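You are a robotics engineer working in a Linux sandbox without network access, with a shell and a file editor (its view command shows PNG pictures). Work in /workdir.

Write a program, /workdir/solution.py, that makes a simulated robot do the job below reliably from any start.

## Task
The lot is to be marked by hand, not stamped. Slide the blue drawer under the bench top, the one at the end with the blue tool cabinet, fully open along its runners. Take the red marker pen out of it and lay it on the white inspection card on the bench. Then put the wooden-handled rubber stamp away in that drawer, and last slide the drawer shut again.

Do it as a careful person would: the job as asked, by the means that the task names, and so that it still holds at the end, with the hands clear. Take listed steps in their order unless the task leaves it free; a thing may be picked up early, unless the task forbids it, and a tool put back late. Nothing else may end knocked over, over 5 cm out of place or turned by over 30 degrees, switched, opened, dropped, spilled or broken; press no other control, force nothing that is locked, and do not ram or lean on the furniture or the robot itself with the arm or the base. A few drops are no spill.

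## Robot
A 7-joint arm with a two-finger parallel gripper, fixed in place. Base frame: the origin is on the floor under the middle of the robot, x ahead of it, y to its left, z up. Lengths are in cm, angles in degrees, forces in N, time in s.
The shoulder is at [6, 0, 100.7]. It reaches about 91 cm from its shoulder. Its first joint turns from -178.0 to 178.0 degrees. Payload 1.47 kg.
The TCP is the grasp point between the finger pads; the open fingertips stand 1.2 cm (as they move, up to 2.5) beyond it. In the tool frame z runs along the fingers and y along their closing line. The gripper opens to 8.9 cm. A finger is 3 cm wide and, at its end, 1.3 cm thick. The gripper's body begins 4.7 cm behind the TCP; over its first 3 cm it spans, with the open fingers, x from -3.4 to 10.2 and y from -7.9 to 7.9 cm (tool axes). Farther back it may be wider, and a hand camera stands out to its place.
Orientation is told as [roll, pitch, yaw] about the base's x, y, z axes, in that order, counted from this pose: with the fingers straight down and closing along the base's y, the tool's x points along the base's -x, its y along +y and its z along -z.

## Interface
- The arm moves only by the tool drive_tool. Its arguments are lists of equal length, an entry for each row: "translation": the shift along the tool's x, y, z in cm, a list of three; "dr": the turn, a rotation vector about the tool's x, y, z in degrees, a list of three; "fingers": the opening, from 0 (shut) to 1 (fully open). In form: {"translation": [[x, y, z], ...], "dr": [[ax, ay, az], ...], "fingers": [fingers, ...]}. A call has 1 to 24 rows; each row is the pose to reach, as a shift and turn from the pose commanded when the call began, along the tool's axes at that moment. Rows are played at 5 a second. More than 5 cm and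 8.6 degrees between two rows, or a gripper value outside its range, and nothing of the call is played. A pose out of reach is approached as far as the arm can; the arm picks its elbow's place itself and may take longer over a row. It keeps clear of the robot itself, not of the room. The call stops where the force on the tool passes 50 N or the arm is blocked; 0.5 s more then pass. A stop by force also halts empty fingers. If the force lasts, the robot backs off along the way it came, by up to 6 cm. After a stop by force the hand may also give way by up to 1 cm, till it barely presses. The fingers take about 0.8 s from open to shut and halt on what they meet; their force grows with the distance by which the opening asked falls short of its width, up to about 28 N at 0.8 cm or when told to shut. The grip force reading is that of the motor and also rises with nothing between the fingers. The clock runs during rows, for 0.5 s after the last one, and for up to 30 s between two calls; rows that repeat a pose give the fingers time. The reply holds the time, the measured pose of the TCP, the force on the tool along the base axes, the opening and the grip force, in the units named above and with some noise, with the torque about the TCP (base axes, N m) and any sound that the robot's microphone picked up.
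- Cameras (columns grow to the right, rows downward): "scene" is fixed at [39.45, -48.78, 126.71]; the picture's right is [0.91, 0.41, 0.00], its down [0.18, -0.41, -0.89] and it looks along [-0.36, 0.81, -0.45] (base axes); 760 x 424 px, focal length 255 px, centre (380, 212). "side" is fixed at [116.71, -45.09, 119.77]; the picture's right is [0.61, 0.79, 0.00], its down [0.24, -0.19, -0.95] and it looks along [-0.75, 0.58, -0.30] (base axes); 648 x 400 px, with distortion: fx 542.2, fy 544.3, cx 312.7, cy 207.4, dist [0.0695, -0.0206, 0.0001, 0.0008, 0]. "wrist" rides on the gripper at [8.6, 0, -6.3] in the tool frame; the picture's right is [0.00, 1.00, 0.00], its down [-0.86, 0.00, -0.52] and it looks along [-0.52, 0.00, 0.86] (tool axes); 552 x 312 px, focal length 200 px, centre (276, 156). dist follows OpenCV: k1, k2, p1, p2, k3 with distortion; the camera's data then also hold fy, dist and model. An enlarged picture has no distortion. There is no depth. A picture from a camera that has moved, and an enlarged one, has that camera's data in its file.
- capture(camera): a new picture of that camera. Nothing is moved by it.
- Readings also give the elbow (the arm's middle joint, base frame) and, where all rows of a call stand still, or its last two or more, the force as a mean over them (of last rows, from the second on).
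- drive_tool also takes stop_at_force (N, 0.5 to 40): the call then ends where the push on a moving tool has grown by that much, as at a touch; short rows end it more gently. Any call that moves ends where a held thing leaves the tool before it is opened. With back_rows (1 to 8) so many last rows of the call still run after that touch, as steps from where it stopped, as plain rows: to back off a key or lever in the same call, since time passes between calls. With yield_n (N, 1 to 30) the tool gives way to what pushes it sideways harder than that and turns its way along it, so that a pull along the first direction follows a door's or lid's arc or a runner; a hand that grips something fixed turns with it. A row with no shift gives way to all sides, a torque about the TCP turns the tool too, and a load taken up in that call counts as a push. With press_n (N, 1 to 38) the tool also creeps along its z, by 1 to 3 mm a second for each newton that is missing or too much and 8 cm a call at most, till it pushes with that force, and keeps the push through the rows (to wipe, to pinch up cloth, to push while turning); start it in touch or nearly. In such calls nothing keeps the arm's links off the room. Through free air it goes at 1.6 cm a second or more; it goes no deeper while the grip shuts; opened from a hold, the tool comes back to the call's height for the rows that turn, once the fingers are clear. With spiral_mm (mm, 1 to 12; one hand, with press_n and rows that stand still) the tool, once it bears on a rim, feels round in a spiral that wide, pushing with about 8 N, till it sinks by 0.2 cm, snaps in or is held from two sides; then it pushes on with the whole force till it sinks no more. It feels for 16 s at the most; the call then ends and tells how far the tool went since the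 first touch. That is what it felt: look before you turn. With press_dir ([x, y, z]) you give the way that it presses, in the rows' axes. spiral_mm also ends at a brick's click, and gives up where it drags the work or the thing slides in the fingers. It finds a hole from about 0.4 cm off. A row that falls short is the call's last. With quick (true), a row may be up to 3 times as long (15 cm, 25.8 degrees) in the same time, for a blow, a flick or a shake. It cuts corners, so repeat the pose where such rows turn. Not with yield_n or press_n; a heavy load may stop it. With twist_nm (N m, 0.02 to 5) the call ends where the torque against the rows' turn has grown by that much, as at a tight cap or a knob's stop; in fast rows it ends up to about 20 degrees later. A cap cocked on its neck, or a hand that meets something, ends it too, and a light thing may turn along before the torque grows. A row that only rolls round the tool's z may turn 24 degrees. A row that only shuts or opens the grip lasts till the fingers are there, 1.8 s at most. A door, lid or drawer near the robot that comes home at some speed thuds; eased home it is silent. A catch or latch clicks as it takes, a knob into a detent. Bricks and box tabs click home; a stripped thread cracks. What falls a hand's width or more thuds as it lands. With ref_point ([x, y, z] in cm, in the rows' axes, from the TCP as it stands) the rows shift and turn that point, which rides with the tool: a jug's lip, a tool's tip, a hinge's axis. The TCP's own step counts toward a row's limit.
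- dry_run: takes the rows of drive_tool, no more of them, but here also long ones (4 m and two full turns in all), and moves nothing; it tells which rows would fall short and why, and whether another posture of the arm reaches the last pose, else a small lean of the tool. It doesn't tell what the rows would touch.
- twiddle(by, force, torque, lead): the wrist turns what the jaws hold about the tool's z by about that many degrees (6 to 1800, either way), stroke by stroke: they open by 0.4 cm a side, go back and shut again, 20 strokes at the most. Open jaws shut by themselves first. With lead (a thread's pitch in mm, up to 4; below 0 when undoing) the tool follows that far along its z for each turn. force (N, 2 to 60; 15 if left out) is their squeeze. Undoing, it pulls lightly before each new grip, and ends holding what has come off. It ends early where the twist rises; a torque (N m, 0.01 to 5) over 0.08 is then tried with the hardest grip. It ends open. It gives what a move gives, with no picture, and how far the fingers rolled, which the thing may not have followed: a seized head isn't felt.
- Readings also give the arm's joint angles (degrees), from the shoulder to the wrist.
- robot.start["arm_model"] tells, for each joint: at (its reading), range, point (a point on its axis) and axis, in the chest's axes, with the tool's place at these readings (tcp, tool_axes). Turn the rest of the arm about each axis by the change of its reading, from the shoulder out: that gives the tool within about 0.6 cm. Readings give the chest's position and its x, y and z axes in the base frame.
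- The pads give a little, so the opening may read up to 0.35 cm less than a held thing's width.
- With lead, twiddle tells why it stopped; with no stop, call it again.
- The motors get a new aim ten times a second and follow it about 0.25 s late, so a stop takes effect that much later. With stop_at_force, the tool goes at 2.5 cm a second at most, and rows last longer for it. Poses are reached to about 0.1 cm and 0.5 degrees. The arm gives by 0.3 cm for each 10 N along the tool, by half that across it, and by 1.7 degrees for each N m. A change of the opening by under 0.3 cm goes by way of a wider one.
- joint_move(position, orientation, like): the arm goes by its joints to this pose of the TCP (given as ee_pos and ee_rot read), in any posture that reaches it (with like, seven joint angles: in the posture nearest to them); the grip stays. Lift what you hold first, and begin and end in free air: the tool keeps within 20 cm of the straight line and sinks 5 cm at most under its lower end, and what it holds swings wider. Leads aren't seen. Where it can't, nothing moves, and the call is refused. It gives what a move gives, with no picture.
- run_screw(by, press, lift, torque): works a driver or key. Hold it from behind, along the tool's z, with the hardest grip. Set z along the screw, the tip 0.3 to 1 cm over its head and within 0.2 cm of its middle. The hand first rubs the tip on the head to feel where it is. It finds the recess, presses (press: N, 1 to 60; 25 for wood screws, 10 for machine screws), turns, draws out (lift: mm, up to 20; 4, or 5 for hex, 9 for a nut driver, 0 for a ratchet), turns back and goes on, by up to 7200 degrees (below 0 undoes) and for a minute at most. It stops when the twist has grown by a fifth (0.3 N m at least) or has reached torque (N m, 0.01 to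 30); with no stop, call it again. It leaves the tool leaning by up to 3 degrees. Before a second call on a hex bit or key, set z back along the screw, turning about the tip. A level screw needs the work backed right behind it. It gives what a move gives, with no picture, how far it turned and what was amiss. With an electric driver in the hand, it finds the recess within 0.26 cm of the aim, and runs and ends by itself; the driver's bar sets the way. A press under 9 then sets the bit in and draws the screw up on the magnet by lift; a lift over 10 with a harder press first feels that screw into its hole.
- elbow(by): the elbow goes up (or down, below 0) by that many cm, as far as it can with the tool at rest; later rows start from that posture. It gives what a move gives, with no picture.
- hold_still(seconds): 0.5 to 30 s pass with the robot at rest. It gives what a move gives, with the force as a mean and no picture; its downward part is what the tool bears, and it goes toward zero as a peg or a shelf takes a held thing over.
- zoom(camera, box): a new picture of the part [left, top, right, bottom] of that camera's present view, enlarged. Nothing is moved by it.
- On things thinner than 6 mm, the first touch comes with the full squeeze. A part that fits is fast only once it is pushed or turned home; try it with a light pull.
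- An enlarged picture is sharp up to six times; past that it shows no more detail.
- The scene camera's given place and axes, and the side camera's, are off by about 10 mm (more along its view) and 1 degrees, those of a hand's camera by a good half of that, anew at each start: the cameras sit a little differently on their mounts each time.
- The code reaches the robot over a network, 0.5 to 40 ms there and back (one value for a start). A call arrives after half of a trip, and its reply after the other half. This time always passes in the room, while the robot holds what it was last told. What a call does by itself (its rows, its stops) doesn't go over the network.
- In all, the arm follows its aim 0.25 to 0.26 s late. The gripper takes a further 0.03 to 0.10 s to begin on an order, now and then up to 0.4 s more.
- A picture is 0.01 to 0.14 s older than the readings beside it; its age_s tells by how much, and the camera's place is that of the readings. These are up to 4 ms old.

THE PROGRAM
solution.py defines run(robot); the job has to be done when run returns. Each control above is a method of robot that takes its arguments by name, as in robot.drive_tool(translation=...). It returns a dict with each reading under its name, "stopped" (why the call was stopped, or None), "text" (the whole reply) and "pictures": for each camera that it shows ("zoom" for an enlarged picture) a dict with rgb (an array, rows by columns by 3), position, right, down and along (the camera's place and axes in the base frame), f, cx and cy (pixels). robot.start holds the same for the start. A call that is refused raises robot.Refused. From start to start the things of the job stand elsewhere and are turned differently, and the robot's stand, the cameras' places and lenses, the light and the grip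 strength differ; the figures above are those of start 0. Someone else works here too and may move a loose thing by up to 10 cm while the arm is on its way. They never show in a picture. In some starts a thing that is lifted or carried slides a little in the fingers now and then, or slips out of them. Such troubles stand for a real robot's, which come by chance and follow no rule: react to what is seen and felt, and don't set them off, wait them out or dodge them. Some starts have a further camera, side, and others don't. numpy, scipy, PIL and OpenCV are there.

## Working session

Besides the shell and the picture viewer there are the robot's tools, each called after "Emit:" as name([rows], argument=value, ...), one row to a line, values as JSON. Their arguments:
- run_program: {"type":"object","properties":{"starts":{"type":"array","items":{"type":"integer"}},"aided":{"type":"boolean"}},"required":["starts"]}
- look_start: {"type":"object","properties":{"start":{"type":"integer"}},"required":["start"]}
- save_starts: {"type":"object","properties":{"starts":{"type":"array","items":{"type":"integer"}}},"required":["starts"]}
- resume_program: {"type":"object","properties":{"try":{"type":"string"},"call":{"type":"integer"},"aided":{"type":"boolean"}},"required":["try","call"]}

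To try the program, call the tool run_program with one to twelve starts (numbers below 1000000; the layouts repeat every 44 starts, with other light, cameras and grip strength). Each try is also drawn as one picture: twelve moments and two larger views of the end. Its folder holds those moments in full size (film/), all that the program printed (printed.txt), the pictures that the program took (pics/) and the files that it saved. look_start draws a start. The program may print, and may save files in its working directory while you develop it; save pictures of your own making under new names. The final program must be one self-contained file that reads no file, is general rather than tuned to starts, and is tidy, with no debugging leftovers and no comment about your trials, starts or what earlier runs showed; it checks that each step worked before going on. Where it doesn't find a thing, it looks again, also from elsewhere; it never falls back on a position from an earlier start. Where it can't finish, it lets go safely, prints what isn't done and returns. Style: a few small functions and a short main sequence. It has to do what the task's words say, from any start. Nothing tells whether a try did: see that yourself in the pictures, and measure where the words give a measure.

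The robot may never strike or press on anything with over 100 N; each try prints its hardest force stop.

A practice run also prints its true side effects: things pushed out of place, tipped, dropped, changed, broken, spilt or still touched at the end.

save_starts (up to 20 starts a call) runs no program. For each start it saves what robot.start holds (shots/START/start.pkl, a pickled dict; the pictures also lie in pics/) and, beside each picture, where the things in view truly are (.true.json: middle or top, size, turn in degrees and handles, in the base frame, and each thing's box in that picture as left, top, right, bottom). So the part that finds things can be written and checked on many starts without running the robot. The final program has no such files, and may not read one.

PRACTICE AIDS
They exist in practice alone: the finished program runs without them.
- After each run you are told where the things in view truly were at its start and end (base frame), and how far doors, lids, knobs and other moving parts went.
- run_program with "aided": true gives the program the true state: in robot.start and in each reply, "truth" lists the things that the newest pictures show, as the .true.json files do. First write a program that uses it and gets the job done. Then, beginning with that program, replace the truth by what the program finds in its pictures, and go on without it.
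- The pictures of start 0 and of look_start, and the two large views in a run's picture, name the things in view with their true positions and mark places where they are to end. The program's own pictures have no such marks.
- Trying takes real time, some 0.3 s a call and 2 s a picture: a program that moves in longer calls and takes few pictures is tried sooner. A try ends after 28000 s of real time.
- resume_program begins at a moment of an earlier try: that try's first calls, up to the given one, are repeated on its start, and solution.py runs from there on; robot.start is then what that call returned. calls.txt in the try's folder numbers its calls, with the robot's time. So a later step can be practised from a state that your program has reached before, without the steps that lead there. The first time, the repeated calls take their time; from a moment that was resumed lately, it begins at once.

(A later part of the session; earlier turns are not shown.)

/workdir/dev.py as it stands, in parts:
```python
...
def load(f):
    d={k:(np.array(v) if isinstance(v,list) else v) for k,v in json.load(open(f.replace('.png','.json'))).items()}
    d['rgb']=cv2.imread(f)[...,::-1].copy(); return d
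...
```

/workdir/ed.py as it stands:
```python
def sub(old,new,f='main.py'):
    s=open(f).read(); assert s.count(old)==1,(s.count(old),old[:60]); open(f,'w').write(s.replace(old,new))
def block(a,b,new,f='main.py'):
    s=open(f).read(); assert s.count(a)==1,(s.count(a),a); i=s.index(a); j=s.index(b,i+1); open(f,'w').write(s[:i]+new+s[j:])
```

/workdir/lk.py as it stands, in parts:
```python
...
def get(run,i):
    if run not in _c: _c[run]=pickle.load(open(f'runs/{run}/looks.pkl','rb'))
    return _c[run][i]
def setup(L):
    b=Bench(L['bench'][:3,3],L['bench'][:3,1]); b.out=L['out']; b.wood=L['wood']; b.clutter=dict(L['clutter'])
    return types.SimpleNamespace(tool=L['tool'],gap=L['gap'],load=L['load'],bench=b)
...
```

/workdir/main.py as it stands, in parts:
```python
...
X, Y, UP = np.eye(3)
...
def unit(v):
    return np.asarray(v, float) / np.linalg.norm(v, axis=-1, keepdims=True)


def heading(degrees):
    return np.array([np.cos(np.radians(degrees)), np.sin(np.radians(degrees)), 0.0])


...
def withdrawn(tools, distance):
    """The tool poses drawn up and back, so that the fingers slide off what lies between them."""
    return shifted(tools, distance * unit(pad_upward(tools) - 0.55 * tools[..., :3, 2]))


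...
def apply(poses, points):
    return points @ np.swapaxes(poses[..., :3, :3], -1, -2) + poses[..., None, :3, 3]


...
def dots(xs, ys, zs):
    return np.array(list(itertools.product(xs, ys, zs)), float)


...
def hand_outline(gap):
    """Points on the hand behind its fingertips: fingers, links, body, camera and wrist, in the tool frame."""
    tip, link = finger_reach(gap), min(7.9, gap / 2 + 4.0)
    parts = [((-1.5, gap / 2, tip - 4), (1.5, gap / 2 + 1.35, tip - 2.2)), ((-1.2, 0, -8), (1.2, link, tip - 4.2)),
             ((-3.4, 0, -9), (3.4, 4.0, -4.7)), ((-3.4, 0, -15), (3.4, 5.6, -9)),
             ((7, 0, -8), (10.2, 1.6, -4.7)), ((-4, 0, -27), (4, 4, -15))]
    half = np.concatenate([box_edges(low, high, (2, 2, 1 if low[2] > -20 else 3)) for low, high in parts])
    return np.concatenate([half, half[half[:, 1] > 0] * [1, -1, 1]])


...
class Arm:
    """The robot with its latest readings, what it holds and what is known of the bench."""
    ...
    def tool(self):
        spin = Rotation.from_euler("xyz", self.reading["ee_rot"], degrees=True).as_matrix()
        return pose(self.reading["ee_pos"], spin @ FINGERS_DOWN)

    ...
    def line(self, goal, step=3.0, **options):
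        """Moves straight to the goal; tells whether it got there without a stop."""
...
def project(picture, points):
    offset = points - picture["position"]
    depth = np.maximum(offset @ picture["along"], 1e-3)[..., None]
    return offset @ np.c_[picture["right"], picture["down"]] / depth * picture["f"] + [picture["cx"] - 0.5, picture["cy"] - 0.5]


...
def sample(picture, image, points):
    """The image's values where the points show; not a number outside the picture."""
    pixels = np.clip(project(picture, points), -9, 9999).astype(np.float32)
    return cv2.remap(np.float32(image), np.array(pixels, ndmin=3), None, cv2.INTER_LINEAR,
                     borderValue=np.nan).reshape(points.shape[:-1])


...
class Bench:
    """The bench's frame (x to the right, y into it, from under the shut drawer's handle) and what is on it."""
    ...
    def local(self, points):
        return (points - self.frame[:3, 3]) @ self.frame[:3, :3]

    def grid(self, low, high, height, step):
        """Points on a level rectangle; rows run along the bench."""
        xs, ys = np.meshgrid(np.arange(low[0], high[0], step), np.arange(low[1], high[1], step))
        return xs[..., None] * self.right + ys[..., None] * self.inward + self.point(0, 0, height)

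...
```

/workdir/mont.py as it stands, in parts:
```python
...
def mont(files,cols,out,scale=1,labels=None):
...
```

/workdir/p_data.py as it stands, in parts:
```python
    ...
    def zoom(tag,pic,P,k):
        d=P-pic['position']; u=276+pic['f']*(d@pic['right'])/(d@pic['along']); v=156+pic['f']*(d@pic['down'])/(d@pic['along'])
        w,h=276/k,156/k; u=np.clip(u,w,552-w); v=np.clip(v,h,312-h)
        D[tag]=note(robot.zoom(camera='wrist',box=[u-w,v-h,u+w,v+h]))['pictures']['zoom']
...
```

```bash
cd /workdir && sed -n 28,44p runs/012_start7/calls.txt | cut -c1-100; cat > probe.py <<'E'

import pickle
np.set_printoptions(precision=2, suppress=True, linewidth=200)
def run(robot):
    arm = Arm(robot); arm.opening = 3.0
    b = Bench(np.array([57.0, 42.5, 74.5]) * 0 + HANDLE, heading(90)); b.out = 38; arm.bench = b
    arm.line(withdrawn(arm.tool, -5.5), 1)
    r0 = robot.hold_still(seconds=1); f0, t0 = np.array(r0['ft_force']), np.array(r0['wrist_torque'])
    for i in range(30):
        arm.line(withdrawn(arm.tool, -0.2), 0.1)
        r = robot.hold_still(seconds=0.6); f, t = r['ft_force'] - f0, r['wrist_torque'] - t0
        if np.linalg.norm(f) > 2:
            p = np.cross(f, t) / (f @ f) * 100; R = arm.tool[:3, :3]
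            print(b.local(arm.tool[:3, 3]), 'F', f @ b.frame[:3, :3], 'pt', b.local(arm.tool[:3, 3] + p), 'tool: pt', p @ R, 'dir', unit(f) @ R)
        if np.linalg.norm(f) > 14: break
    for c in ('scene', 'side'):
        try: robot.zoom(camera=c, box=(lambda u: [u[0]-70, u[1]-45, u[0]+70, u[1]+45])(project(robot.capture(camera=c)['pictures'][c], arm.tool[:3,3]+8*UP).tolist()))
        except Exception as e: print(c, e)
    arm.line(withdrawn(arm.tool, 5), 1)
E
python3 - <<'E'
import pickle
print(pickle.load(open('/workdir/runs/012_start7/handles.pkl','rb'))[0][3]['handles'],pickle.load(open('/workdir/runs/012_start4/handles.pkl','rb'))[0][3]['handles'])
E
```

```text
28 52.0 s capture
29 54.1 s joint_move
30 54.1 s capture
31 58.1 s drive_tool
32 60.3 s joint_move
33 62.4 s joint_move
34 64.5 s joint_move
35 66.0 s drive_tool
36 66.0 s capture
37 67.1 s drive_tool
38 68.4 s drive_tool
39 69.3 s drive_tool
40 71.2 s drive_tool
41 72.3 s drive_tool
42 72.3 s capture
43 72.6 s zoom
44 75.4 s drive_tool
[[57.0, 46.6, 74.5]] [[41.6, -52.0, 74.5]]
```

```bash
cd /workdir && (cat main.py; echo "HANDLE=np.array([57.0,46.6,74.5])"; cat probe.py) > solution.py
```

```text
(no output)
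```

Emit:
resume_program(try="012_start7", call=37)

```text
start 7: the program ran to its end; ended at 94 s after 27 calls; force stops 0; side effects: none; picture: runs/013_start7/film.png
truly, at the start (base frame, cm): right bench drawer middle [57.0, 66.5, 72.6], slid to 0.0 (shut 0.0, open 38.0); inspection card middle [66.1, 60.0, 85.1], turned 105.0 degrees; rubber stamp middle [33.3, 57.3, 88.9], turned -23.0 degrees
truly, at the end (base frame, cm): right bench drawer middle [57.0, 28.5, 72.6], slid to 38.0 (shut 0.0, open 38.0); marker pen middle [48.8, 18.2, 70.3], turned 162.0 degrees; inspection card middle [66.1, 60.0, 85.1], turned 105.0 degrees; rubber stamp middle [33.3, 57.3, 88.9], turned -23.0 degrees; bench drawer right top [57.0, 35.0, 69.4], turned 0.0 degrees; pen middle [45.0, 31.3, 69.9], turned -8.0 degrees; ruler middle [57.0, 38.0, 69.5], turned 2.0 degrees; insulating tape middle [44.0, 47.0, 70.3], turned 0.0 degrees; masking tape middle [69.0, 24.0, 70.6], turned 0.0 degrees
truly, parts that move: right bench drawer slides from 0 (shut) to 380 (open) mm: 0 at the start, 0 to 380 on the way, 380 at the end
[-13.49 -26.24  76.46] F [ 2.4  0.3 -0.4] pt [-13.24 -26.84  77.51] tool: pt [ 0.95  0.58 -0.53] dir [ 0.63 -0.44  0.65]
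[-13.3  -26.33  75.85] F [ 1.1 -0.4  3.2] pt [-21.5  -23.38  79.04] tool: pt [-4.91  0.01 -7.87] dir [ 0.84  0.09 -0.53]
[-13.33 -26.31  75.8 ] F [-0.6 -0.2  6.1] pt [-22.92 -23.67  74.94] tool: pt [-8.44  0.38 -5.32] dir [ 0.53  0.14 -0.83]
[-13.32 -26.26  75.69] F [-1.8  0.8  9.9] pt [-21.76 -23.89  73.96] tool: pt [-8.06  0.19 -3.85] dir [ 0.43  0.06 -0.9 ]
[-13.32 -26.26  75.63] F [-1.6  0.1 12.4] pt [-22.36 -24.    74.45] tool: pt [-8.2   0.5  -4.55] dir [ 0.49  0.11 -0.87]
[-13.25 -26.24  75.52] F [-3.6 -0.  15.6] pt [-21.89 -24.23  73.53] tool: pt [-8.35  0.54 -3.57] dir [ 0.4   0.15 -0.91]
```

```bash
cd /workdir && ls runs/013_start7/pics | tail -8; ls runs/013_start7/film; cat mont.py | head -20
```

```text
076_scene.json
076_scene.png
077_zoom.json
077_zoom.png
078_side.json
078_side.png
079_zoom.json
079_zoom.png
00_0s.png
01_14s.png
02_20s.png
03_32s.png
04_38s.png
05_49s.png
06_55s.png
07_66s.png
08_72s.png
09_83s.png
10_88s.png
11_94s.png
import cv2,sys,numpy as np
def mont(files,cols,out,scale=1,labels=None):
    ims=[cv2.imread(f) if isinstance(f,str) else f for f in files]
    h=max(i.shape[0] for i in ims); w=max(i.shape[1] for i in ims)
    rows=(len(ims)+cols-1)//cols
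    M=np.zeros((rows*h,cols*w,3),np.uint8)
    for k,i in enumerate(ims):
        i=i.copy()
        l=labels[k] if labels else (files[k][-40:] if isinstance(files[k],str) else str(k))
        cv2.putText(i,str(l),(3,14),0,.45,(0,255,255),1)
        M[k//cols*h:k//cols*h+i.shape[0],k%cols*w:k%cols*w+i.shape[1]]=i
    if scale!=1: M=cv2.resize(M,None,fx=scale,fy=scale,interpolation=cv2.INTER_AREA if scale<1 else cv2.INTER_CUBIC)
    cv2.imwrite(out,M)
if __name__=='__main__':
    mont(sys.argv[4:],int(sys.argv[2]),sys.argv[1],float(sys.argv[3]))
```

```bash
cd /workdir && python3 mont.py v/a.png 2 1 runs/013_start7/pics/077_zoom.png runs/013_start7/pics/079_zoom.png start0/pics/000_scene.png start0/pics/000_side.png
```

```text
(no output)
```

View /workdir/v/a.png

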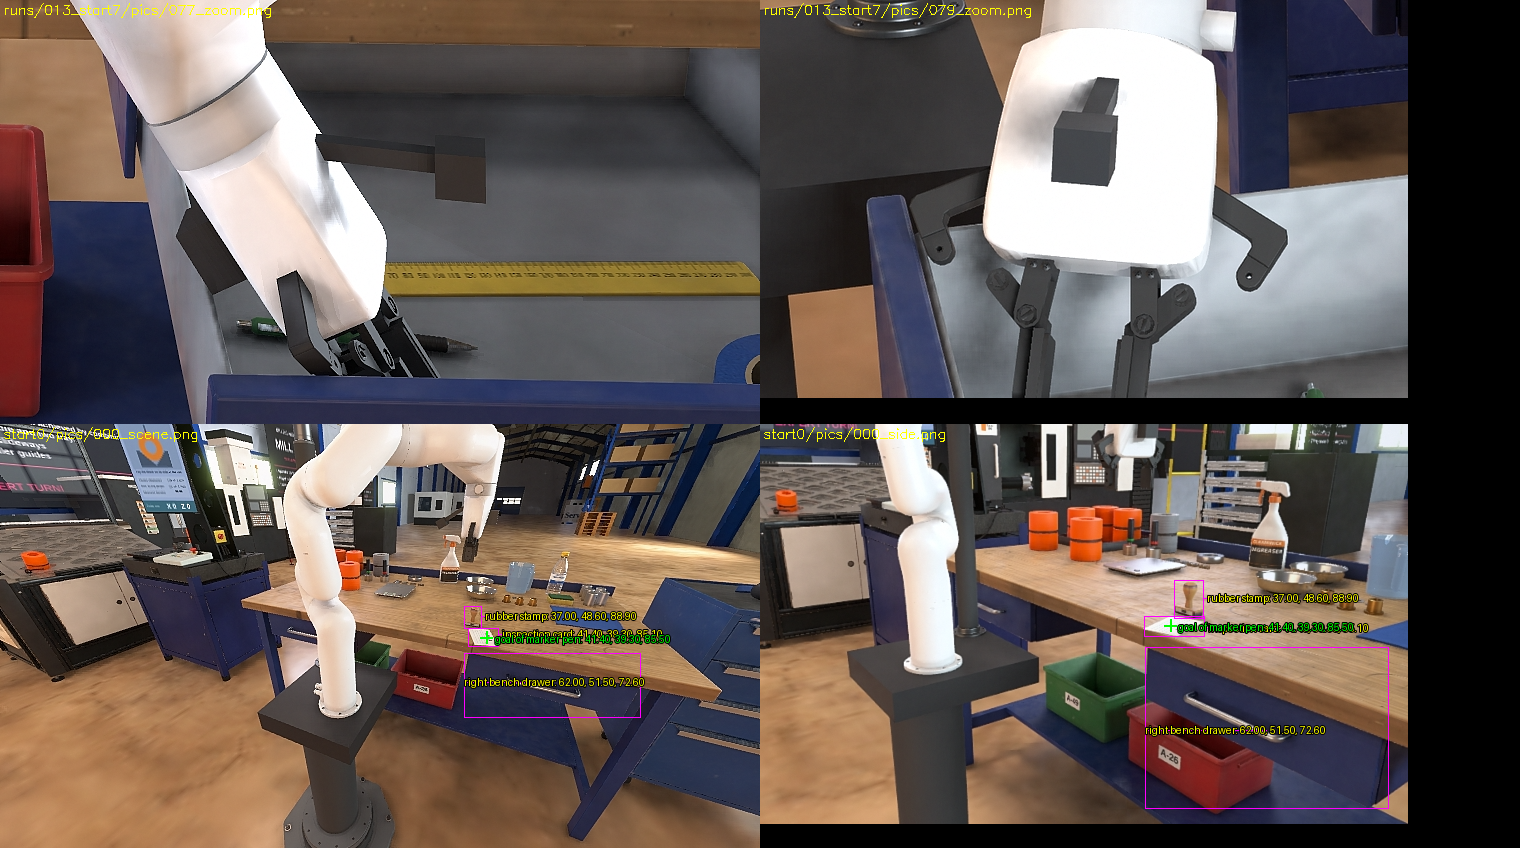

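```bash
cd /workdir && cat runs/013_start7/pics/077_zoom.json; echo; tail -8 runs/013_start7/calls.txt; cat > t23.py <<'E'
import json
exec(open('lk.py').read().split("if __name__")[0])
L=get('012_start7',7); b=setup(L).bench; tool=L['tool'].copy(); tool[:3,3]=np.array([57.0,46.6,0])+[-13.25,-26.24,75.52]
ims=[]
for n in ('077','079'):
    j=json.load(open(f'runs/013_start7/pics/{n}_zoom.json')); p={k:(np.array(v) if isinstance(v,list) else v) for k,v in j.items()}
    im=cv2.imread(f'runs/013_start7/pics/{n}_zoom.png')
    for u in project(p,apply(tool,hand_outline(3))): cv2.circle(im,tuple(np.int32(u)),2,(0,0,255),-1)
    for u in project(p,apply(tool,dots((-8,-7,-6,-5,-4),[0],range(-14,-4)))): cv2.circle(im,tuple(np.int32(u)),1,(0,255,0),-1)
    ims.append(im)
mont(ims,2,'v/a.png',1.2)
E
python3 t23.py
```

```text
{"position": [21.98, -48.53, 127.04], "right": [0.9999, 0.0165, 0.0], "down": [0.0039, -0.2333, -0.9724], "along": [-0.016, 0.9723, -0.2334], "f": 1489.0, "cx": -61.9, "cy": -296.3, "age_s": 0.049}
57 90.2 s hold_still
58 91.4 s drive_tool
59 92.5 s hold_still
60 92.6 s capture
61 92.6 s zoom
62 92.7 s capture
63 92.8 s zoom
64 94.3 s drive_tool
```

View /workdir/v/a.png

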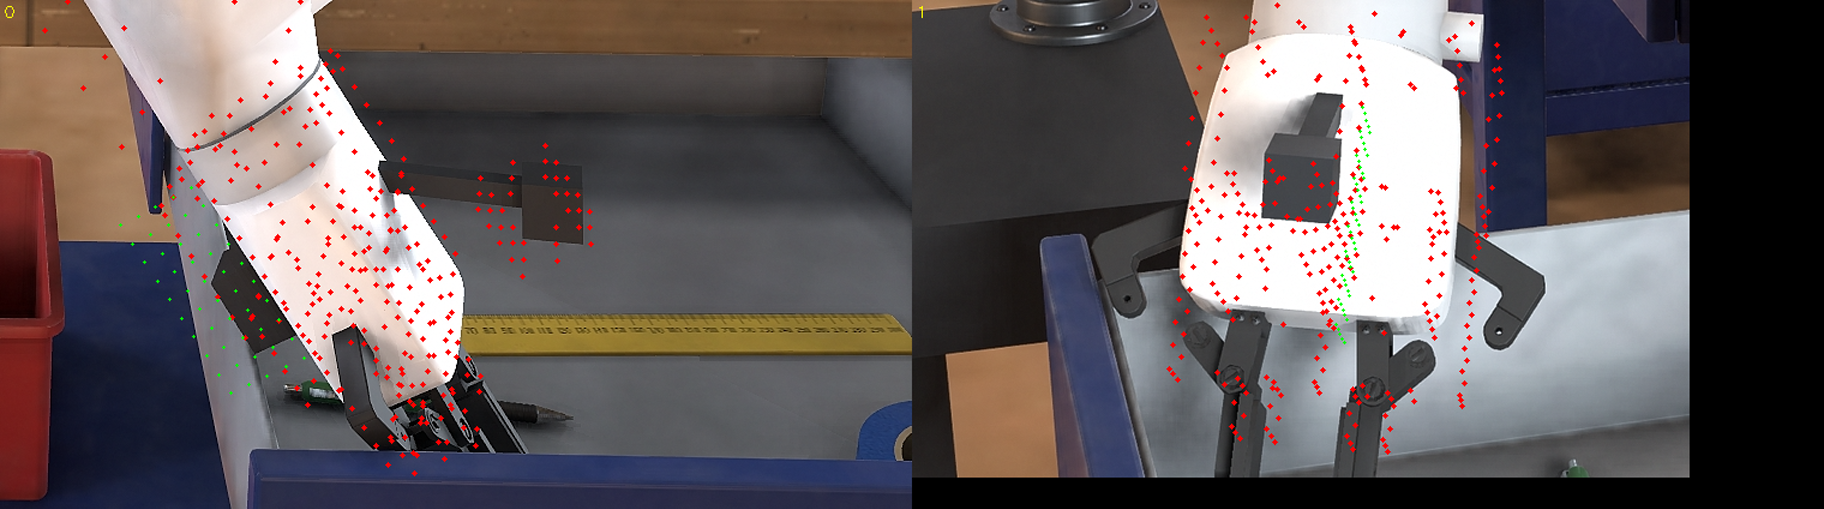

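```bash
cd /workdir && python3 - <<'E'
from ed import *
sub('((-3.4, 0, -15), (3.4, 5.6, -9)),\n             ((7, 0, -8), (10.2, 1.6, -4.7)), ((-4, 0, -27), (4, 4, -15))]',
    '((-3.4, 0, -17), (3.4, 5.6, -9)),\n             ((7, 0, -8), (10.2, 1.6, -4.7)), ((-6.3, 0, -12.5), (-5, 2.2, -8)), ((-4, 0, -27), (4, 4, -17))]')
sub('fingers, links, body, camera and wrist, in the tool frame.','fingers, links, body, camera, rear block and wrist.')
E
cat main.py harness.py > solution.py
cat > lg.sh <<'E'
#!/bin/bash
# lg.sh RUN [from-pattern] : compact log
sed 's/stopped in row/row/; s/: the force on the tool changed by as much as was asked; the commanded pose now lies on the ro*//; s/stop drive_tool {.stop_at_force.: \([0-9]*\)}/touch\1/; s/ (\([0-9]*\)s)$//' runs/$1/log.txt | sed -n "/${2:-bench_direction}/,\$p" | cut -c1-150
E
chmod +x lg.sh
```

```text
(no output)
```

Emit:
run_program(starts=[4,7,10,27,34,39,42,32], aided=true)

```text
start 4: the program ran to its end; ended at 158 s after 86 calls; force stops 0; side effects: none; picture: runs/014_start4/film.png
truly, at the start (base frame, cm): right bench drawer middle [61.5, -52.0, 72.6], slid to 0.0 (shut 0.0, open 38.0); inspection card middle [56.6, -65.9, 85.1], turned 126.0 degrees; rubber stamp middle [74.0, -16.6, 88.9], turned 16.0 degrees
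truly, at the end (base frame, cm): right bench drawer middle [61.5, -52.0, 72.6], slid to 0.0 (shut 0.0, open 38.0); marker pen middle [56.7, -66.0, 86.1], turned 113.0 degrees; inspection card middle [56.6, -65.9, 85.1], turned 126.0 degrees; rubber stamp middle [63.0, -53.1, 73.3], turned 12.0 degrees; masking tape middle [57.0, -64.0, 70.6], turned -90.0 degrees; pen middle [59.0, -44.7, 69.9], turned -98.0 degrees
truly, parts that move: right bench drawer slides from 0 (shut) to 380 (open) mm: 0 at the start, 0 to 380 on the way, 0 at the end; parts scale tare button slides from 0 (shut) to 2 (open) mm: -0 at the start, -0 to -0 on the way, -0 at the end
The job is done.

start 7: the program ran to its end; ended at 160 s after 90 calls; force stops 0; side effects: none; picture: runs/014_start7/film.png
truly, at the start (base frame, cm): right bench drawer middle [57.0, 66.5, 72.6], slid to 0.0 (shut 0.0, open 38.0); inspection card middle [66.1, 60.0, 85.1], turned 105.0 degrees; rubber stamp middle [33.3, 57.3, 88.9], turned -23.0 degrees
truly, at the end (base frame, cm): right bench drawer middle [57.0, 66.5, 72.6], slid to 0.0 (shut 0.0, open 38.0); marker pen middle [66.4, 60.4, 86.1], turned -120.0 degrees; inspection card middle [66.1, 60.0, 85.1], turned 105.0 degrees; rubber stamp middle [43.3, 60.8, 73.3], turned -35.0 degrees
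truly, parts that move: right bench drawer slides from 0 (shut) to 380 (open) mm: 0 at the start, 0 to 380 on the way, 0 at the end
The job is done.

start 10: the program ran to its end; ended at 264 s after 142 calls; force stops 0; side effects: d pen was pushed out of place; picture: runs/014_start10/film.png
truly, at the start (base frame, cm): right bench drawer middle [56.5, -67.0, 72.6], slid to 0.0 (shut 0.0, open 38.0); inspection card middle [65.3, -53.3, 85.1], turned -167.0 degrees; rubber stamp middle [62.6, -65.4, 88.9], turned -105.0 degrees
truly, at the end (base frame, cm): right bench drawer middle [56.5, -67.0, 72.6], slid to 0.0 (shut 0.0, open 38.0); marker pen middle [65.2, -53.4, 86.0], turned 166.0 degrees; inspection card middle [65.3, -53.3, 85.1], turned -167.0 degrees; rubber stamp middle [58.4, -65.7, 73.3], turned -92.0 degrees; masking tape middle [52.0, -79.0, 70.6], turned -90.0 degrees
truly, parts that move: right bench drawer slides from 0 (shut) to 380 (open) mm: 0 at the start, 0 to 380 on the way, 0 at the end; parts scale tare button slides from 0 (shut) to 2 (open) mm: -0 at the start, -0 to -0 on the way, -0 at the end
The job is done.

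start 27: the program ran to its end; ended at 239 s after 136 calls; force stops 0; side effects: none; picture: runs/014_start27/film.png
truly, at the start (base frame, cm): right bench drawer middle [87.3, -0.3, 72.6], slid to 0.0 (shut 0.0, open 38.0); inspection card middle [84.5, 0.4, 85.1], turned -162.0 degrees; rubber stamp middle [90.2, 26.3, 88.9], turned -75.0 degrees
truly, at the end (base frame, cm): right bench drawer middle [87.3, -0.3, 72.6], slid to 0.0 (shut 0.0, open 38.0); inspection card middle [84.5, 0.4, 85.1], turned -163.0 degrees; rubber stamp middle [95.8, 0.7, 71.1], turned -79.0 degrees; masking tape middle [92.6, -12.0, 70.6], turned -45.0 degrees
truly, parts that move: right bench drawer slides from 0 (shut) to 380 (open) mm: 0 at the start, 0 to 380 on the way, 0 at the end; parts scale tare button slides from 0 (shut) to 2 (open) mm: -0 at the start, -0 to -0 on the way, -0 at the end
The job is done.

start 34: the program ran to its end; ended at 177 s after 96 calls; force stops 0; side effects: none; picture: runs/014_start34/film.png
truly, at the start (base frame, cm): right bench drawer middle [57.0, 56.5, 72.6], slid to 0.0 (shut 0.0, open 38.0); inspection card middle [80.1, 42.5, 85.1], turned -22.0 degrees; rubber stamp middle [16.4, 58.6, 88.9], turned 154.0 degrees
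truly, at the end (base frame, cm): right bench drawer middle [57.0, 56.5, 72.6], slid to -0.0 (shut 0.0, open 38.0); marker pen middle [80.5, 42.7, 86.2], turned 22.0 degrees; inspection card middle [80.1, 42.6, 85.1], turned -22.0 degrees; rubber stamp middle [45.7, 48.5, 73.3], turned 154.0 degrees
truly, parts that move: right bench drawer slides from 0 (shut) to 380 (open) mm: 0 at the start, 0 to 380 on the way, -0 at the end; parts scale tare button slides from 0 (shut) to 2 (open) mm: -0 at the start, -0 to -0 on the way, -0 at the end
The job is done.

start 39: the program ran to its end; ended at 215 s after 131 calls; force stops 0; side effects: none; picture: runs/014_start39/film.png
truly, at the start (base frame, cm): right bench drawer middle [77.0, 56.5, 72.6], slid to 0.0 (shut 0.0, open 38.0); inspection card middle [77.8, 45.6, 85.1], turned 136.0 degrees; rubber stamp middle [48.8, 48.8, 88.9], turned 7.0 degrees
truly, at the end (base frame, cm): right bench drawer middle [77.0, 56.5, 72.6], slid to 0.0 (shut 0.0, open 38.0); marker pen middle [77.7, 45.9, 86.1], turned -150.0 degrees; inspection card middle [77.8, 45.6, 85.1], turned 136.0 degrees; rubber stamp middle [60.6, 58.4, 73.3], turned 8.0 degrees; pen middle [71.2, 54.0, 69.9], turned -8.0 degrees
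truly, parts that move: right bench drawer slides from 0 (shut) to 380 (open) mm: 0 at the start, 0 to 380 on the way, 0 at the end; parts scale tare button slides from 0 (shut) to 2 (open) mm: -0 at the start, -0 to -0 on the way, -0 at the end
The job is done.

start 42: the program ran to its end; ended at 268 s after 161 calls; force stops 0; side effects: d pen was pushed out of place; picture: runs/014_start42/film.png
truly, at the start (base frame, cm): right bench drawer middle [61.5, -52.0, 72.6], slid to 0.0 (shut 0.0, open 38.0); inspection card middle [79.6, -42.6, 85.1], turned -164.0 degrees; rubber stamp middle [50.3, -43.5, 88.9], turned -152.0 degrees
truly, at the end (base frame, cm): right bench drawer middle [61.5, -52.0, 72.6], slid to -0.0 (shut 0.0, open 38.0); marker pen middle [79.6, -42.5, 86.1], turned 139.0 degrees; inspection card middle [79.5, -42.7, 85.1], turned -163.0 degrees; rubber stamp middle [63.2, -50.5, 73.3], turned -158.0 degrees; pen middle [55.5, -40.0, 69.8], turned -93.0 degrees; masking tape middle [57.0, -64.0, 70.6], turned -90.0 degrees
truly, parts that move: right bench drawer slides from 0 (shut) to 380 (open) mm: 0 at the start, 0 to 380 on the way, -0 at the end; parts scale tare button slides from 0 (shut) to 2 (open) mm: -0 at the start, -0 to -0 on the way, -0 at the end
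The job is done.

start 32: the program ran to its end; ended at 161 s after 92 calls; force stops 0; side effects: none; picture: runs/014_start32/film.png
truly, at the start (base frame, cm): right bench drawer middle [0.4, 80.3, 72.6], slid to 0.0 (shut 0.0, open 38.0); inspection card middle [13.0, 75.9, 85.1], turned 41.0 degrees; rubber stamp middle [-17.3, 50.3, 88.9], turned 128.0 degrees
truly, at the end (base frame, cm): right bench drawer middle [0.4, 80.3, 72.6], slid to 0.0 (shut 0.0, open 38.0); marker pen middle [13.4, 76.3, 86.1], turned 53.0 degrees; inspection card middle [13.0, 76.0, 85.1], turned 41.0 degrees; rubber stamp middle [1.5, 77.3, 73.3], turned 127.0 degrees; masking tape middle [12.0, 85.6, 70.6], turned 45.0 degrees; pen middle [-8.3, 72.0, 69.9], turned 37.0 degrees
truly, parts that move: right bench drawer slides from 0 (shut) to 380 (open) mm: 0 at the start, 0 to 380 on the way, 0 at the end
The job is done.
```

```bash
cd /workdir && for s in 10 42 27; do echo == $s; ./lg.sh 014_start$s 'slide_drawer done' | grep -v "see.*\(card\|stamp\) f200\|held grasp"; done
```

```text
== 10
   47 slide_drawer done
   47   see#4 marker f200 0.00   
   52   see#5 marker f200 0.80  [ -7.2 -29.4  69.4] yaw 173 err [ 0.03 -0.09] -1 tilt 0
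   52   see#6 marker f365 0.94  [ -7.2 -29.5  69.4] yaw 175 err [-0.04 -0.2 ] 1 tilt 0
   52 plan_move None
   59   see#7 marker f200 1.04  [ -7.3 -29.5  69.4] yaw 175 err [-0.09 -0.14] 1 tilt 0
   59   touch2 row 22 [0.3, 0.2, 0.3] 0.0
   70 roll_inward 
   70   see#8 marker f200 1.00  [ -7.1 -29.   69.4] yaw 175 err [ 0.01 -0.07] 1 tilt 36
   70 plan_move None
   75   see#9 marker f200 1.08  [ -7.2 -29.   69.4] yaw 175 err [-0.09 -0.08] 1 tilt 36
   75   touch2 row 22 [0.2, -0.5, 1.0] 0.0
   86 roll_inward 
   86   see#10 marker f200 1.02  [ -6.9 -26.2  69.4] yaw 173 err [-0.05  0.13] 1 tilt 144
   86 plan_move marker  grasp [ 2.4 -0.2  3.1] tilt 25 -> [-13.6  28.9  85.1] carry z 88
   97   see#11 marker f200 0.98  [ -6.9 -26.3  69.4] yaw 172 err [-0.06  0.07] 0 tilt 144
   98   touch3 row 21 [-0.9, 0.4, 1.3] 3.01
  113 pick_up False gap 2.99
  113   see#12 marker f200 0.92  [ -6.8 -26.5  69.4] yaw 174 err [0.14 0.1 ] -0 tilt 162
  113 plan_move marker  grasp [ 0.7 -0.2  3. ] tilt 48 -> [-13.6  28.9  85.1] carry z 88
  123   see#13 marker f200 0.96  [ -6.7 -26.5  69.4] yaw 174 err [0.16 0.14] -0 tilt 162
  139 pick_up False gap 2.98
  139   see#14 marker f200 0.94  [ -6.9 -26.8  69.4] yaw 174 err [0.07 0.09] -0 tilt 145
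  139   see#15 marker f304 1.02  [ -6.9 -26.8  69.4] yaw 174 err [0.06 0.07] -0 tilt 145
  139 plan_move marker  grasp [ 4.4 -0.   2.9] tilt 25 -> [-13.6  28.9  85.1] carry z 88
  149   see#16 marker f200 0.98  [ -7.  -26.9  69.4] yaw 174 err [0.04 0.05] -0 tilt 145
  150   touch3 row 21 [0.3, 0.4, -0.2] 2.98
  157 pick_up False gap 2.98
  157   see#17 marker f200 1.00  [ -6.9 -26.9  69.4] yaw 173 err [0.08 0.01] -1 tilt 145
  157 plan_move marker  grasp [-1.4 -0.4  3.3] tilt 39 -> [-13.6  28.9  85.1] carry z 88
  165   see#18 marker f200 0.87  [ -7.  -26.9  69.4] yaw 174 err [0.03 0.03] -0 tilt 145
  166   touch3 row 21 [-0.3, -0.1, 1.9] 2.98
  173 pick_up True gap 1.70
  183 carry True gap 1.70 at [-13.5  30.5  91.9]
  183   see#21 stamp f460 0.72  [-1.6 26.1 85. ] yaw 158 err [-0.11 -0.11] -7 tilt 0
  186 carry True gap 1.70 at [-13.7  30.4  90.9]
  186   touch3 row 9 [-0.3, 0.1, -0.5] 1.7
  191   see#22 marker f200 0.82  [-13.6  28.7  85. ] yaw -105 err [-0.1  -0.13] -1 tilt 145
  191   see#25 stamp f539 0.79  [-1.6 26.  85. ] yaw -24 err [-0.09 -0.16] -9 tilt 0
  191 plan_move stamp  grasp [-0.4 -0.6  6.9] tilt 48 -> [ -1.4 -16.3  69.4] carry z 88
  202   see#27 stamp f554 0.81  [-1.6 26.  85. ] yaw -14 err [-0.08 -0.14] 1 tilt 0
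  210 pick_up True gap 3.04
  217 carry True gap 3.04 at [ -1.8 -16.8  95.3]
  220 carry True gap 3.04 at [ -2.  -16.9  78.8]
  220   touch3 row 9 [-0.4, 0.5, 0.6] 3.04
  227   see#29 stamp f715 0.93  [ -1.3 -16.2  69.4] yaw 6 err [-0.09 -0.13] 8 tilt 0
  227 handle_grasp out 38.0 reach 0.0 tilt 52 j [-118.   58.    1.   68.   53.   74.  135.]
  252   touch10 row 13 [0.4, -3.3, -1.5] 1.21
  258 slide_drawer done
  264 sight_handle err [-0.08 -0.09  0.  ] dir -0.00
== 42
   57 slide_drawer done
   57   see#4 marker f200 0.00   
   62   see#5 marker f200 0.73  [-12.  -30.   69.4] yaw 5 err [-0.1   0.21] -0 tilt 0
   62   see#6 marker f362 0.92  [-12.  -29.9  69.4] yaw 5 err [-0.05  0.25] 0 tilt 0
   62 plan_move None
   69   see#7 marker f200 0.87  [-11.8 -29.7  69.4] yaw 3 err [0.09 0.5 ] -2 tilt 0
   69   touch2 row 22 [-0.4, -0.3, 0.9] 0.0
   79 roll_inward 
   79   see#8 marker f200 1.01  [-12.  -29.1  69.4] yaw 5 err [0.06 0.18] -1 tilt 54
   79 plan_move None
   85   see#9 marker f200 0.95  [-11.9 -29.   69.4] yaw 4 err [0.16 0.24] -1 tilt 54
   85   touch2 row 22 [0.1, 0.9, -0.1] 0.0
   96 roll_inward 
   96   see#10 marker f200 1.00  [-12.1 -27.5  69.4] yaw 5 err [0.06 0.05] -1 tilt 162
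   96 plan_move marker  grasp [2.6 0.4 3.3] tilt 39 -> [-9.5 38.2 85.1] carry z 96
  105   see#11 marker f200 0.96  [-12.2 -27.6  69.4] yaw 6 err [-0.03  0.01] -0 tilt 162
  106   touch3 row 21 [0.5, 0.8, 0.0] 3.01
  112 pick_up True gap 1.59
  112   stop drive_tool {} row 3: the held thing left the tool; the commanded pose is now the measured one [0.4, -1.5, 3.0] 0.0
  114 carry False gap 0.00 at [ -9.5 -26.8  76.5]
  119   see#12 marker f200 0.91  [-12.4 -26.8  69.4] yaw 7 err [-0.12 -0.04] 0 tilt 145
  119   see#13 marker f304 0.96  [-12.3 -26.8  69.4] yaw 8 err [-0.06 -0.06] 1 tilt 145
  119 plan_move marker  grasp [2.7 0.2 3. ] tilt 48 -> [-9.5 38.2 85.1] carry z 96
  125   see#14 marker f200 0.92  [-12.3 -26.8  69.4] yaw 7 err [-0.09 -0.04] 0 tilt 145
  126   touch3 row 21 [-0.3, 0.8, 2.0] 3.0
  134 pick_up False gap 3.00
  134   see#15 marker f200 0.97  [-12.3 -26.8  69.4] yaw 8 err [-0.09 -0.04] 1 tilt 145
  134 plan_move marker  grasp [4.6 0.2 3.1] tilt 38 -> [-9.5 38.2 85.1] carry z 96
  139   see#16 marker f200 0.95  [-12.3 -26.8  69.4] yaw 7 err [-0.1  -0.02] 0 tilt 145
  140   touch3 row 21 [-0.2, 0.0, 1.3] 3.0
  148 pick_up False gap 3.00
  148   see#17 marker f200 0.98  [-12.4 -26.8  69.4] yaw 8 err [-0.14 -0.02] 0 tilt 145
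  148 plan_move marker  grasp [-1.2  0.2  2.8] tilt 58 -> [-9.5 38.2 85.1] carry z 96
  154   see#18 marker f200 0.82  [-12.3 -26.8  69.4] yaw 8 err [-0.07  0.03] 1 tilt 145
  155   touch3 row 21 [0.1, 0.6, -0.6] 3.0
  161 pick_up True gap 1.64
  168   stop drive_tool {} row 11: the held thing left the tool; the commanded pose is now the measured one [0.7, 2.2, -1.4] 0.0
  168   text heard: thud
  170 carry False gap 0.00 at [-10.7  24.9  98.3]
  174   see#19 marker f200 0.80  [-10.7  22.6  85. ] yaw -69 err [0.24 0.16] -0 tilt 36
  174   see#21 card f311 0.96  [-9.6 38.3 85. ] yaw -73 err [-0.11  0.3 ] 1 tilt 0
  174 plan_move marker  grasp [0.6 0.4 3.3] tilt 39 -> [-9.6 38.3 85.1] carry z 88
  180   see#22 marker f200 1.03  [-10.6  22.6  85. ] yaw -69 err [0.29 0.19] -0 tilt 36
  187 pick_up True gap 1.68
  192 carry True gap 1.68 at [-9.7 37.6 91.8]
  194 carry True gap 1.68 at [-9.6 37.3 91. ]
  194   touch3 row 9 [0.7, -0.5, 0.3] 1.68
  200   see#25 marker f200 0.97  [-9.4 38.  85. ] yaw -132 err [0.17 0.  ] -1 tilt 18
  207   see#29 stamp f610 0.83  [-8.4  8.7 85. ] yaw -71 err [0.08 0.02] -9 tilt 0
  207 plan_move stamp  grasp [0.  0.  7.2] tilt 0 -> [ -1.4 -16.2  69.4] carry z 88
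  215   see#31 stamp f479 0.62  [-8.5  8.7 85. ] yaw -84 err [-0.02  0.02] -22 tilt 0
  223 pick_up True gap 3.12
  230 carry True gap 3.12 at [ -1.5 -16.3  95.7]
  233 carry True gap 3.12 at [ -1.4 -16.2  79. ]
  233   touch3 row 9 [-0.8, 0.7, 0.9] 3.12
  240   see#33 stamp f620 0.74  [ -1.5 -16.3  69.4] yaw 107 err [0.01 0.08] -5 tilt 0
  240 handle_grasp out 38.0 reach 0.0 tilt 58 j [-120.   48.    1.   89.   47.   84.  -53.]
  260   touch10 row 9 [0.1, 0.6, 0.8] 1.15
  265 slide_drawer done
  268 sight_handle err [0.04 0.06 0.  ] dir -0.10
== 27
   48 slide_drawer done
   48   see#4 marker f200 0.00   
   52   see#5 marker f200 0.83  [ -4.9 -29.4  69.4] yaw 178 err [0.11 0.04] -1 tilt 0
   52   see#6 marker f351 0.95  [ -4.9 -29.3  69.4] yaw 178 err [0.08 0.13] -1 tilt 0
   52 plan_move None
   58   see#7 marker f200 1.06  [ -4.9 -29.4  69.4] yaw -180 err [0.1  0.03] 1 tilt 0
   58   touch2 row 22 [-0.5, 0.0, 0.2] 0.0
   70 roll_inward 
   70   see#8 marker f200 1.00  [ -4.9 -31.   69.4] yaw -179 err [-0.01  0.35] 2 tilt 105
   70 plan_move None
   74   see#9 marker f200 1.03  [ -4.9 -31.   69.4] yaw -179 err [-0.03  0.35] 2 tilt 105
   74   touch2 row 22 [0.1, 0.2, 0.3] 0.0
   85 roll_inward 
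   85   see#10 marker f200 1.00  [ -4.8 -30.7  69.4] yaw -179 err [ 0.07 -0.  ] 2 tilt 72
   85 plan_move None
   90   see#11 marker f200 1.04  [ -4.9 -30.6  69.4] yaw -178 err [-0.1   0.16] 3 tilt 72
   90   touch2 row 22 [-0.2, -0.1, -0.4] 0.0
  100 roll_inward 
  100   see#12 marker f200 1.03  [ -4.8 -30.1  69.4] yaw 180 err [-0.01  0.05] 1 tilt 36
  100 plan_move None
  105   see#13 marker f200 1.03  [ -4.7 -30.3  69.4] yaw -179 err [ 0.16 -0.15] 2 tilt 36
  105   touch2 row 23 [-0.5, 0.4, 0.7] 0.0
  116 roll_inward 
  116   see#14 marker f200 1.03  [ -4.8 -29.1  69.4] yaw 180 err [ 0.01 -0.03] 1 tilt 36
  116 plan_move None
  121   see#15 marker f200 1.08  [ -4.8 -29.2  69.4] yaw 180 err [-0.01 -0.08] 1 tilt 36
  121   touch2 row 22 [1.1, 0.0, 0.7] 0.0
  133 roll_inward 
  133   see#16 marker f200 1.03  [ -4.7 -27.2  69.4] yaw 177 err [0.19 0.23] 1 tilt 162
  133 plan_move marker  grasp [ 2.4 -0.4  3.3] tilt 27 -> [-2.3 18.8 85.1] carry z 88
  142   see#17 marker f200 0.98  [ -4.7 -27.3  69.4] yaw 177 err [0.2  0.08] 0 tilt 162
  143   touch3 row 21 [-0.6, -0.7, -0.2] 3.01
  150 pick_up True gap 1.81
  158 carry True gap 1.81 at [-4.2 17.  91.7]
  161 carry True gap 1.81 at [-3.9 17.1 91. ]
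  161   touch3 row 9 [-0.9, -0.2, 1.0] 1.81
  166   see#20 marker f200 1.01  [-2.1 18.5 85. ] yaw -132 err [0.02 0.04] 1 tilt 162
  172   see#24 stamp f615 0.80  [-16.6  40.8  85. ] yaw 150 err [ 0.06 -0.09] 0 tilt 0
  172 plan_move stamp  grasp [0.1 0.8 6.7] tilt 58 -> [  1.1 -16.2  69.4] carry z 88
  180   see#26 stamp f529 0.81  [-16.6  40.8  85. ] yaw -29 err [ 0.06 -0.11] 1 tilt 0
  188 pick_up True gap 3.05
  199 carry True gap 3.05 at [  0.4 -16.7  95.1]
  202 carry True gap 3.05 at [  0.6 -16.7  78.6]
  202   touch3 row 4: the arm was blocked (hand on something outside); the commanded pose is now the measured one [0.0, 1.2, -0.2] 3.05
  208   see#28 stamp f719 0.91 FALLEN [  4.8 -11.5  69.4] yaw -123 err [-0.55 -0.24] -88 tilt 86
  208 handle_grasp out 38.0 reach 0.0 tilt 58 j [-71.  56.   1.  74.  49.  87. -46.]
  232   touch10 row 7 [-0.7, -0.4, 0.0] 1.14
  236 slide_drawer done
  239 sight_handle err [-0.02 -0.03  0.  ] dir 0.15
```

```bash
cd /workdir && sed -n 26,42p runs/014_start27/calls.txt | tr '\n' ';'; python3 - <<'E'
import pickle
exec(open('lk.py').read().split("if __name__")[0])
for run,ii in (('014_start27',(7,9,11,13,15)),('014_start10',(7,9)),('014_start42',(7,9))):
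    for i in ii:
        L=get(run,i); b=setup(L).bench
        R=b.frame[:3,:3].T@L['tool'][:3,:3]; tip=b.local(L['tool'][:3,3])+2.39*R[:,2]
        print(run,i,'x',R[:,0],'z',R[:,2],'tip-marker',tip-b.local(np.array(L['truth']['centre'])))
E
python3 lk.py 014_start10:11,13,16,18 014_start42:11,14,16,18
```

```text
26 51.6 s joint_move;27 51.6 s capture;28 51.9 s zoom;29 54.7 s drive_tool;30 56.4 s joint_move;31 57.8 s drive_tool;32 57.9 s capture;33 63.1 s drive_tool;34 66.4 s drive_tool;35 68.1 s drive_tool;36 69.6 s drive_tool;37 69.7 s capture;38 71.8 s drive_tool;39 72.9 s joint_move;40 74.3 s drive_tool;41 74.3 s capture;42 79.8 s drive_tool;014_start27 7 x [ 0.03  0.94 -0.35] z [-0.01 -0.35 -0.94] tip-marker [ 4.87 -0.93  8.79]
014_start27 9 x [-0.01  0.94 -0.34] z [ 0.   -0.34 -0.94] tip-marker [4.81 0.74 8.58]
014_start27 11 x [-0.01  0.94 -0.34] z [ 0.01 -0.34 -0.94] tip-marker [5.24 0.6  8.67]
014_start27 13 x [ 0.    0.94 -0.34] z [-0.   -0.34 -0.94] tip-marker [ 4.9  -0.07  8.89]
014_start27 15 x [ 0.01  0.94 -0.34] z [-0.   -0.34 -0.94] tip-marker [ 4.91 -0.87  8.95]
014_start10 7 x [ 0.08  0.93 -0.35] z [-0.03 -0.34 -0.94] tip-marker [ 5.08 -0.01  8.94]
014_start10 9 x [ 0.08  0.94 -0.34] z [-0.03 -0.34 -0.94] tip-marker [ 5.07 -0.57  9.04]
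014_start42 7 x [-0.09  0.93 -0.34] z [ 0.03 -0.34 -0.94] tip-marker [-4.11  0.49  8.84]
014_start42 9 x [-0.08  0.94 -0.34] z [ 0.03 -0.34 -0.94] tip-marker [-3.9  -0.18  8.83]
```

View /workdir/v/a.png

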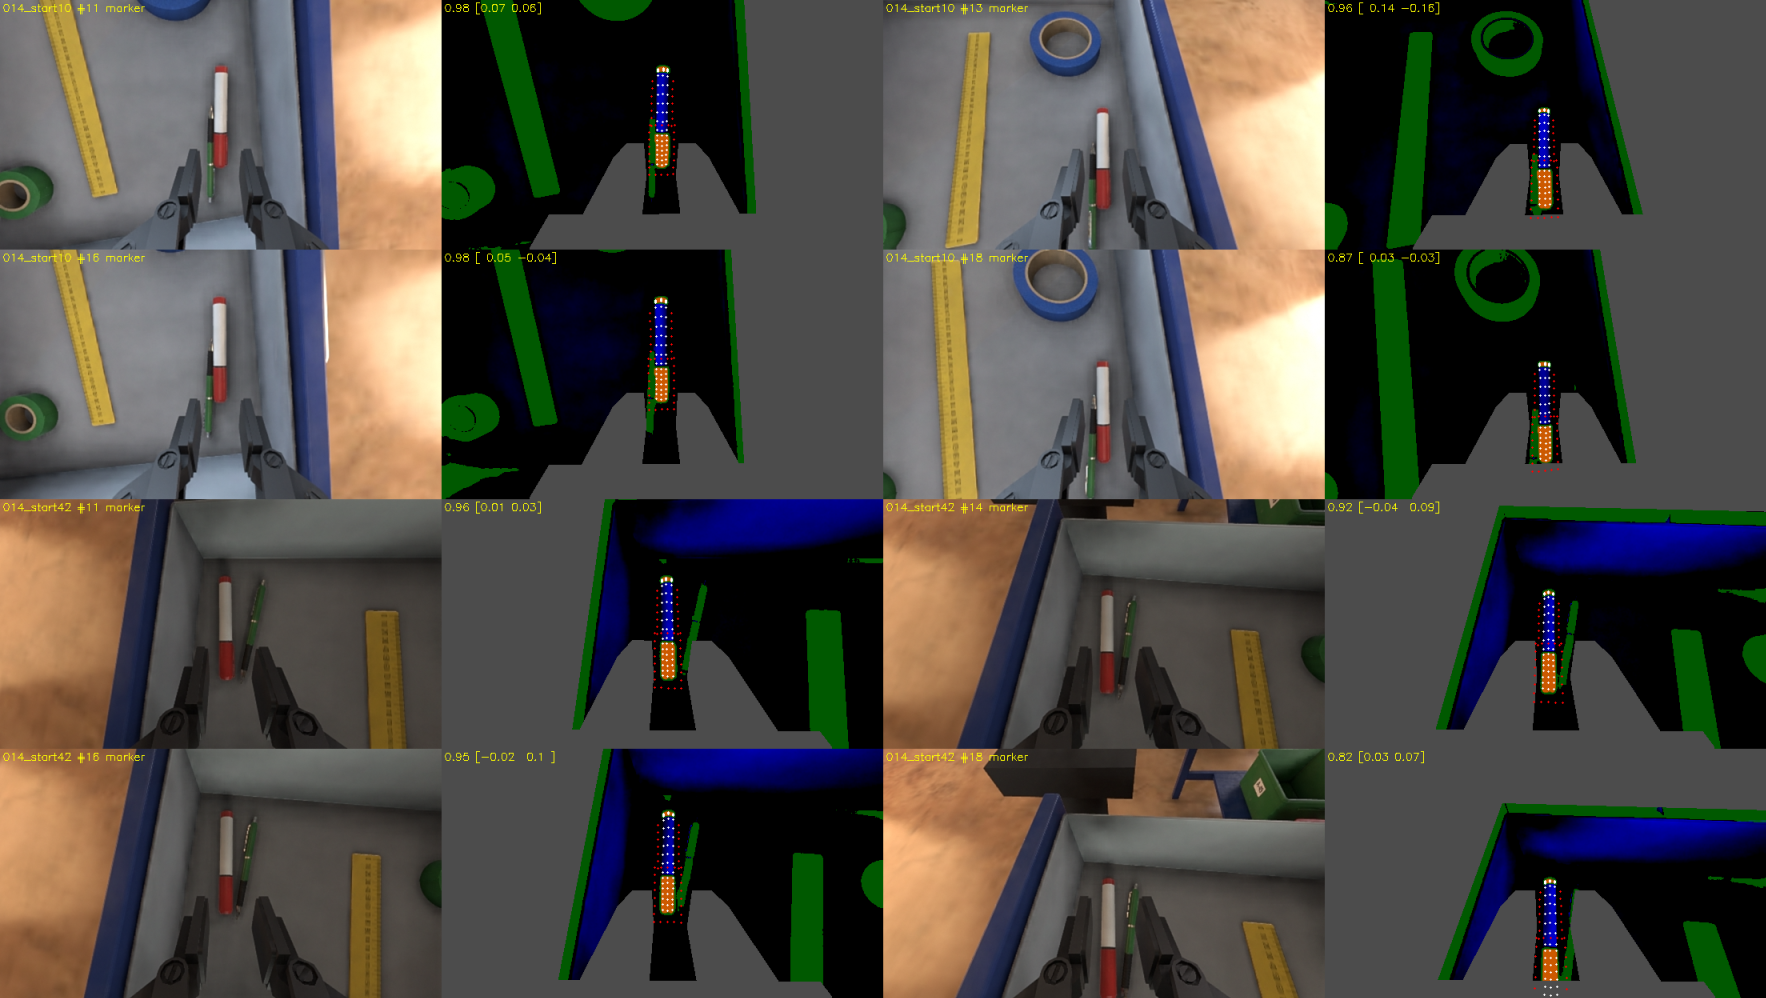

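```bash
cd /workdir && cat > t24.py <<'E'
import sys; args=sys.argv[1:]; exec(open('lk.py').read().split("if __name__")[0])
ims=[];lab=[]
for a in args:
    run,ii=a.split(':')
    for i in ii.split(','):
        L=get(run,int(i)); b=setup(L).bench; p=L['picture']
        g=b.grid((-23,-33),(7,-12),70,0.08)
        im=np.uint8(np.clip(1.4*np.nan_to_num(np.dstack([sample(p,p['rgb'][...,c],g) for c in (2,1,0)])),0,255))[::-1].copy()
        for y in (-30,-25,-20,-15): cv2.line(im,(0,int((-12-y)/.08)),(15,int((-12-y)/.08)),(0,255,255))
        ims.append(im); lab.append(f'{run} {i}')
mont(ims,5,'v/a.png',1,lab)
E
python3 t24.py 014_start10:5,8,10,12,17 014_start42:5,8,10,12,17 012_start10:5,8,10,12,14
```

```text
(no output)
```

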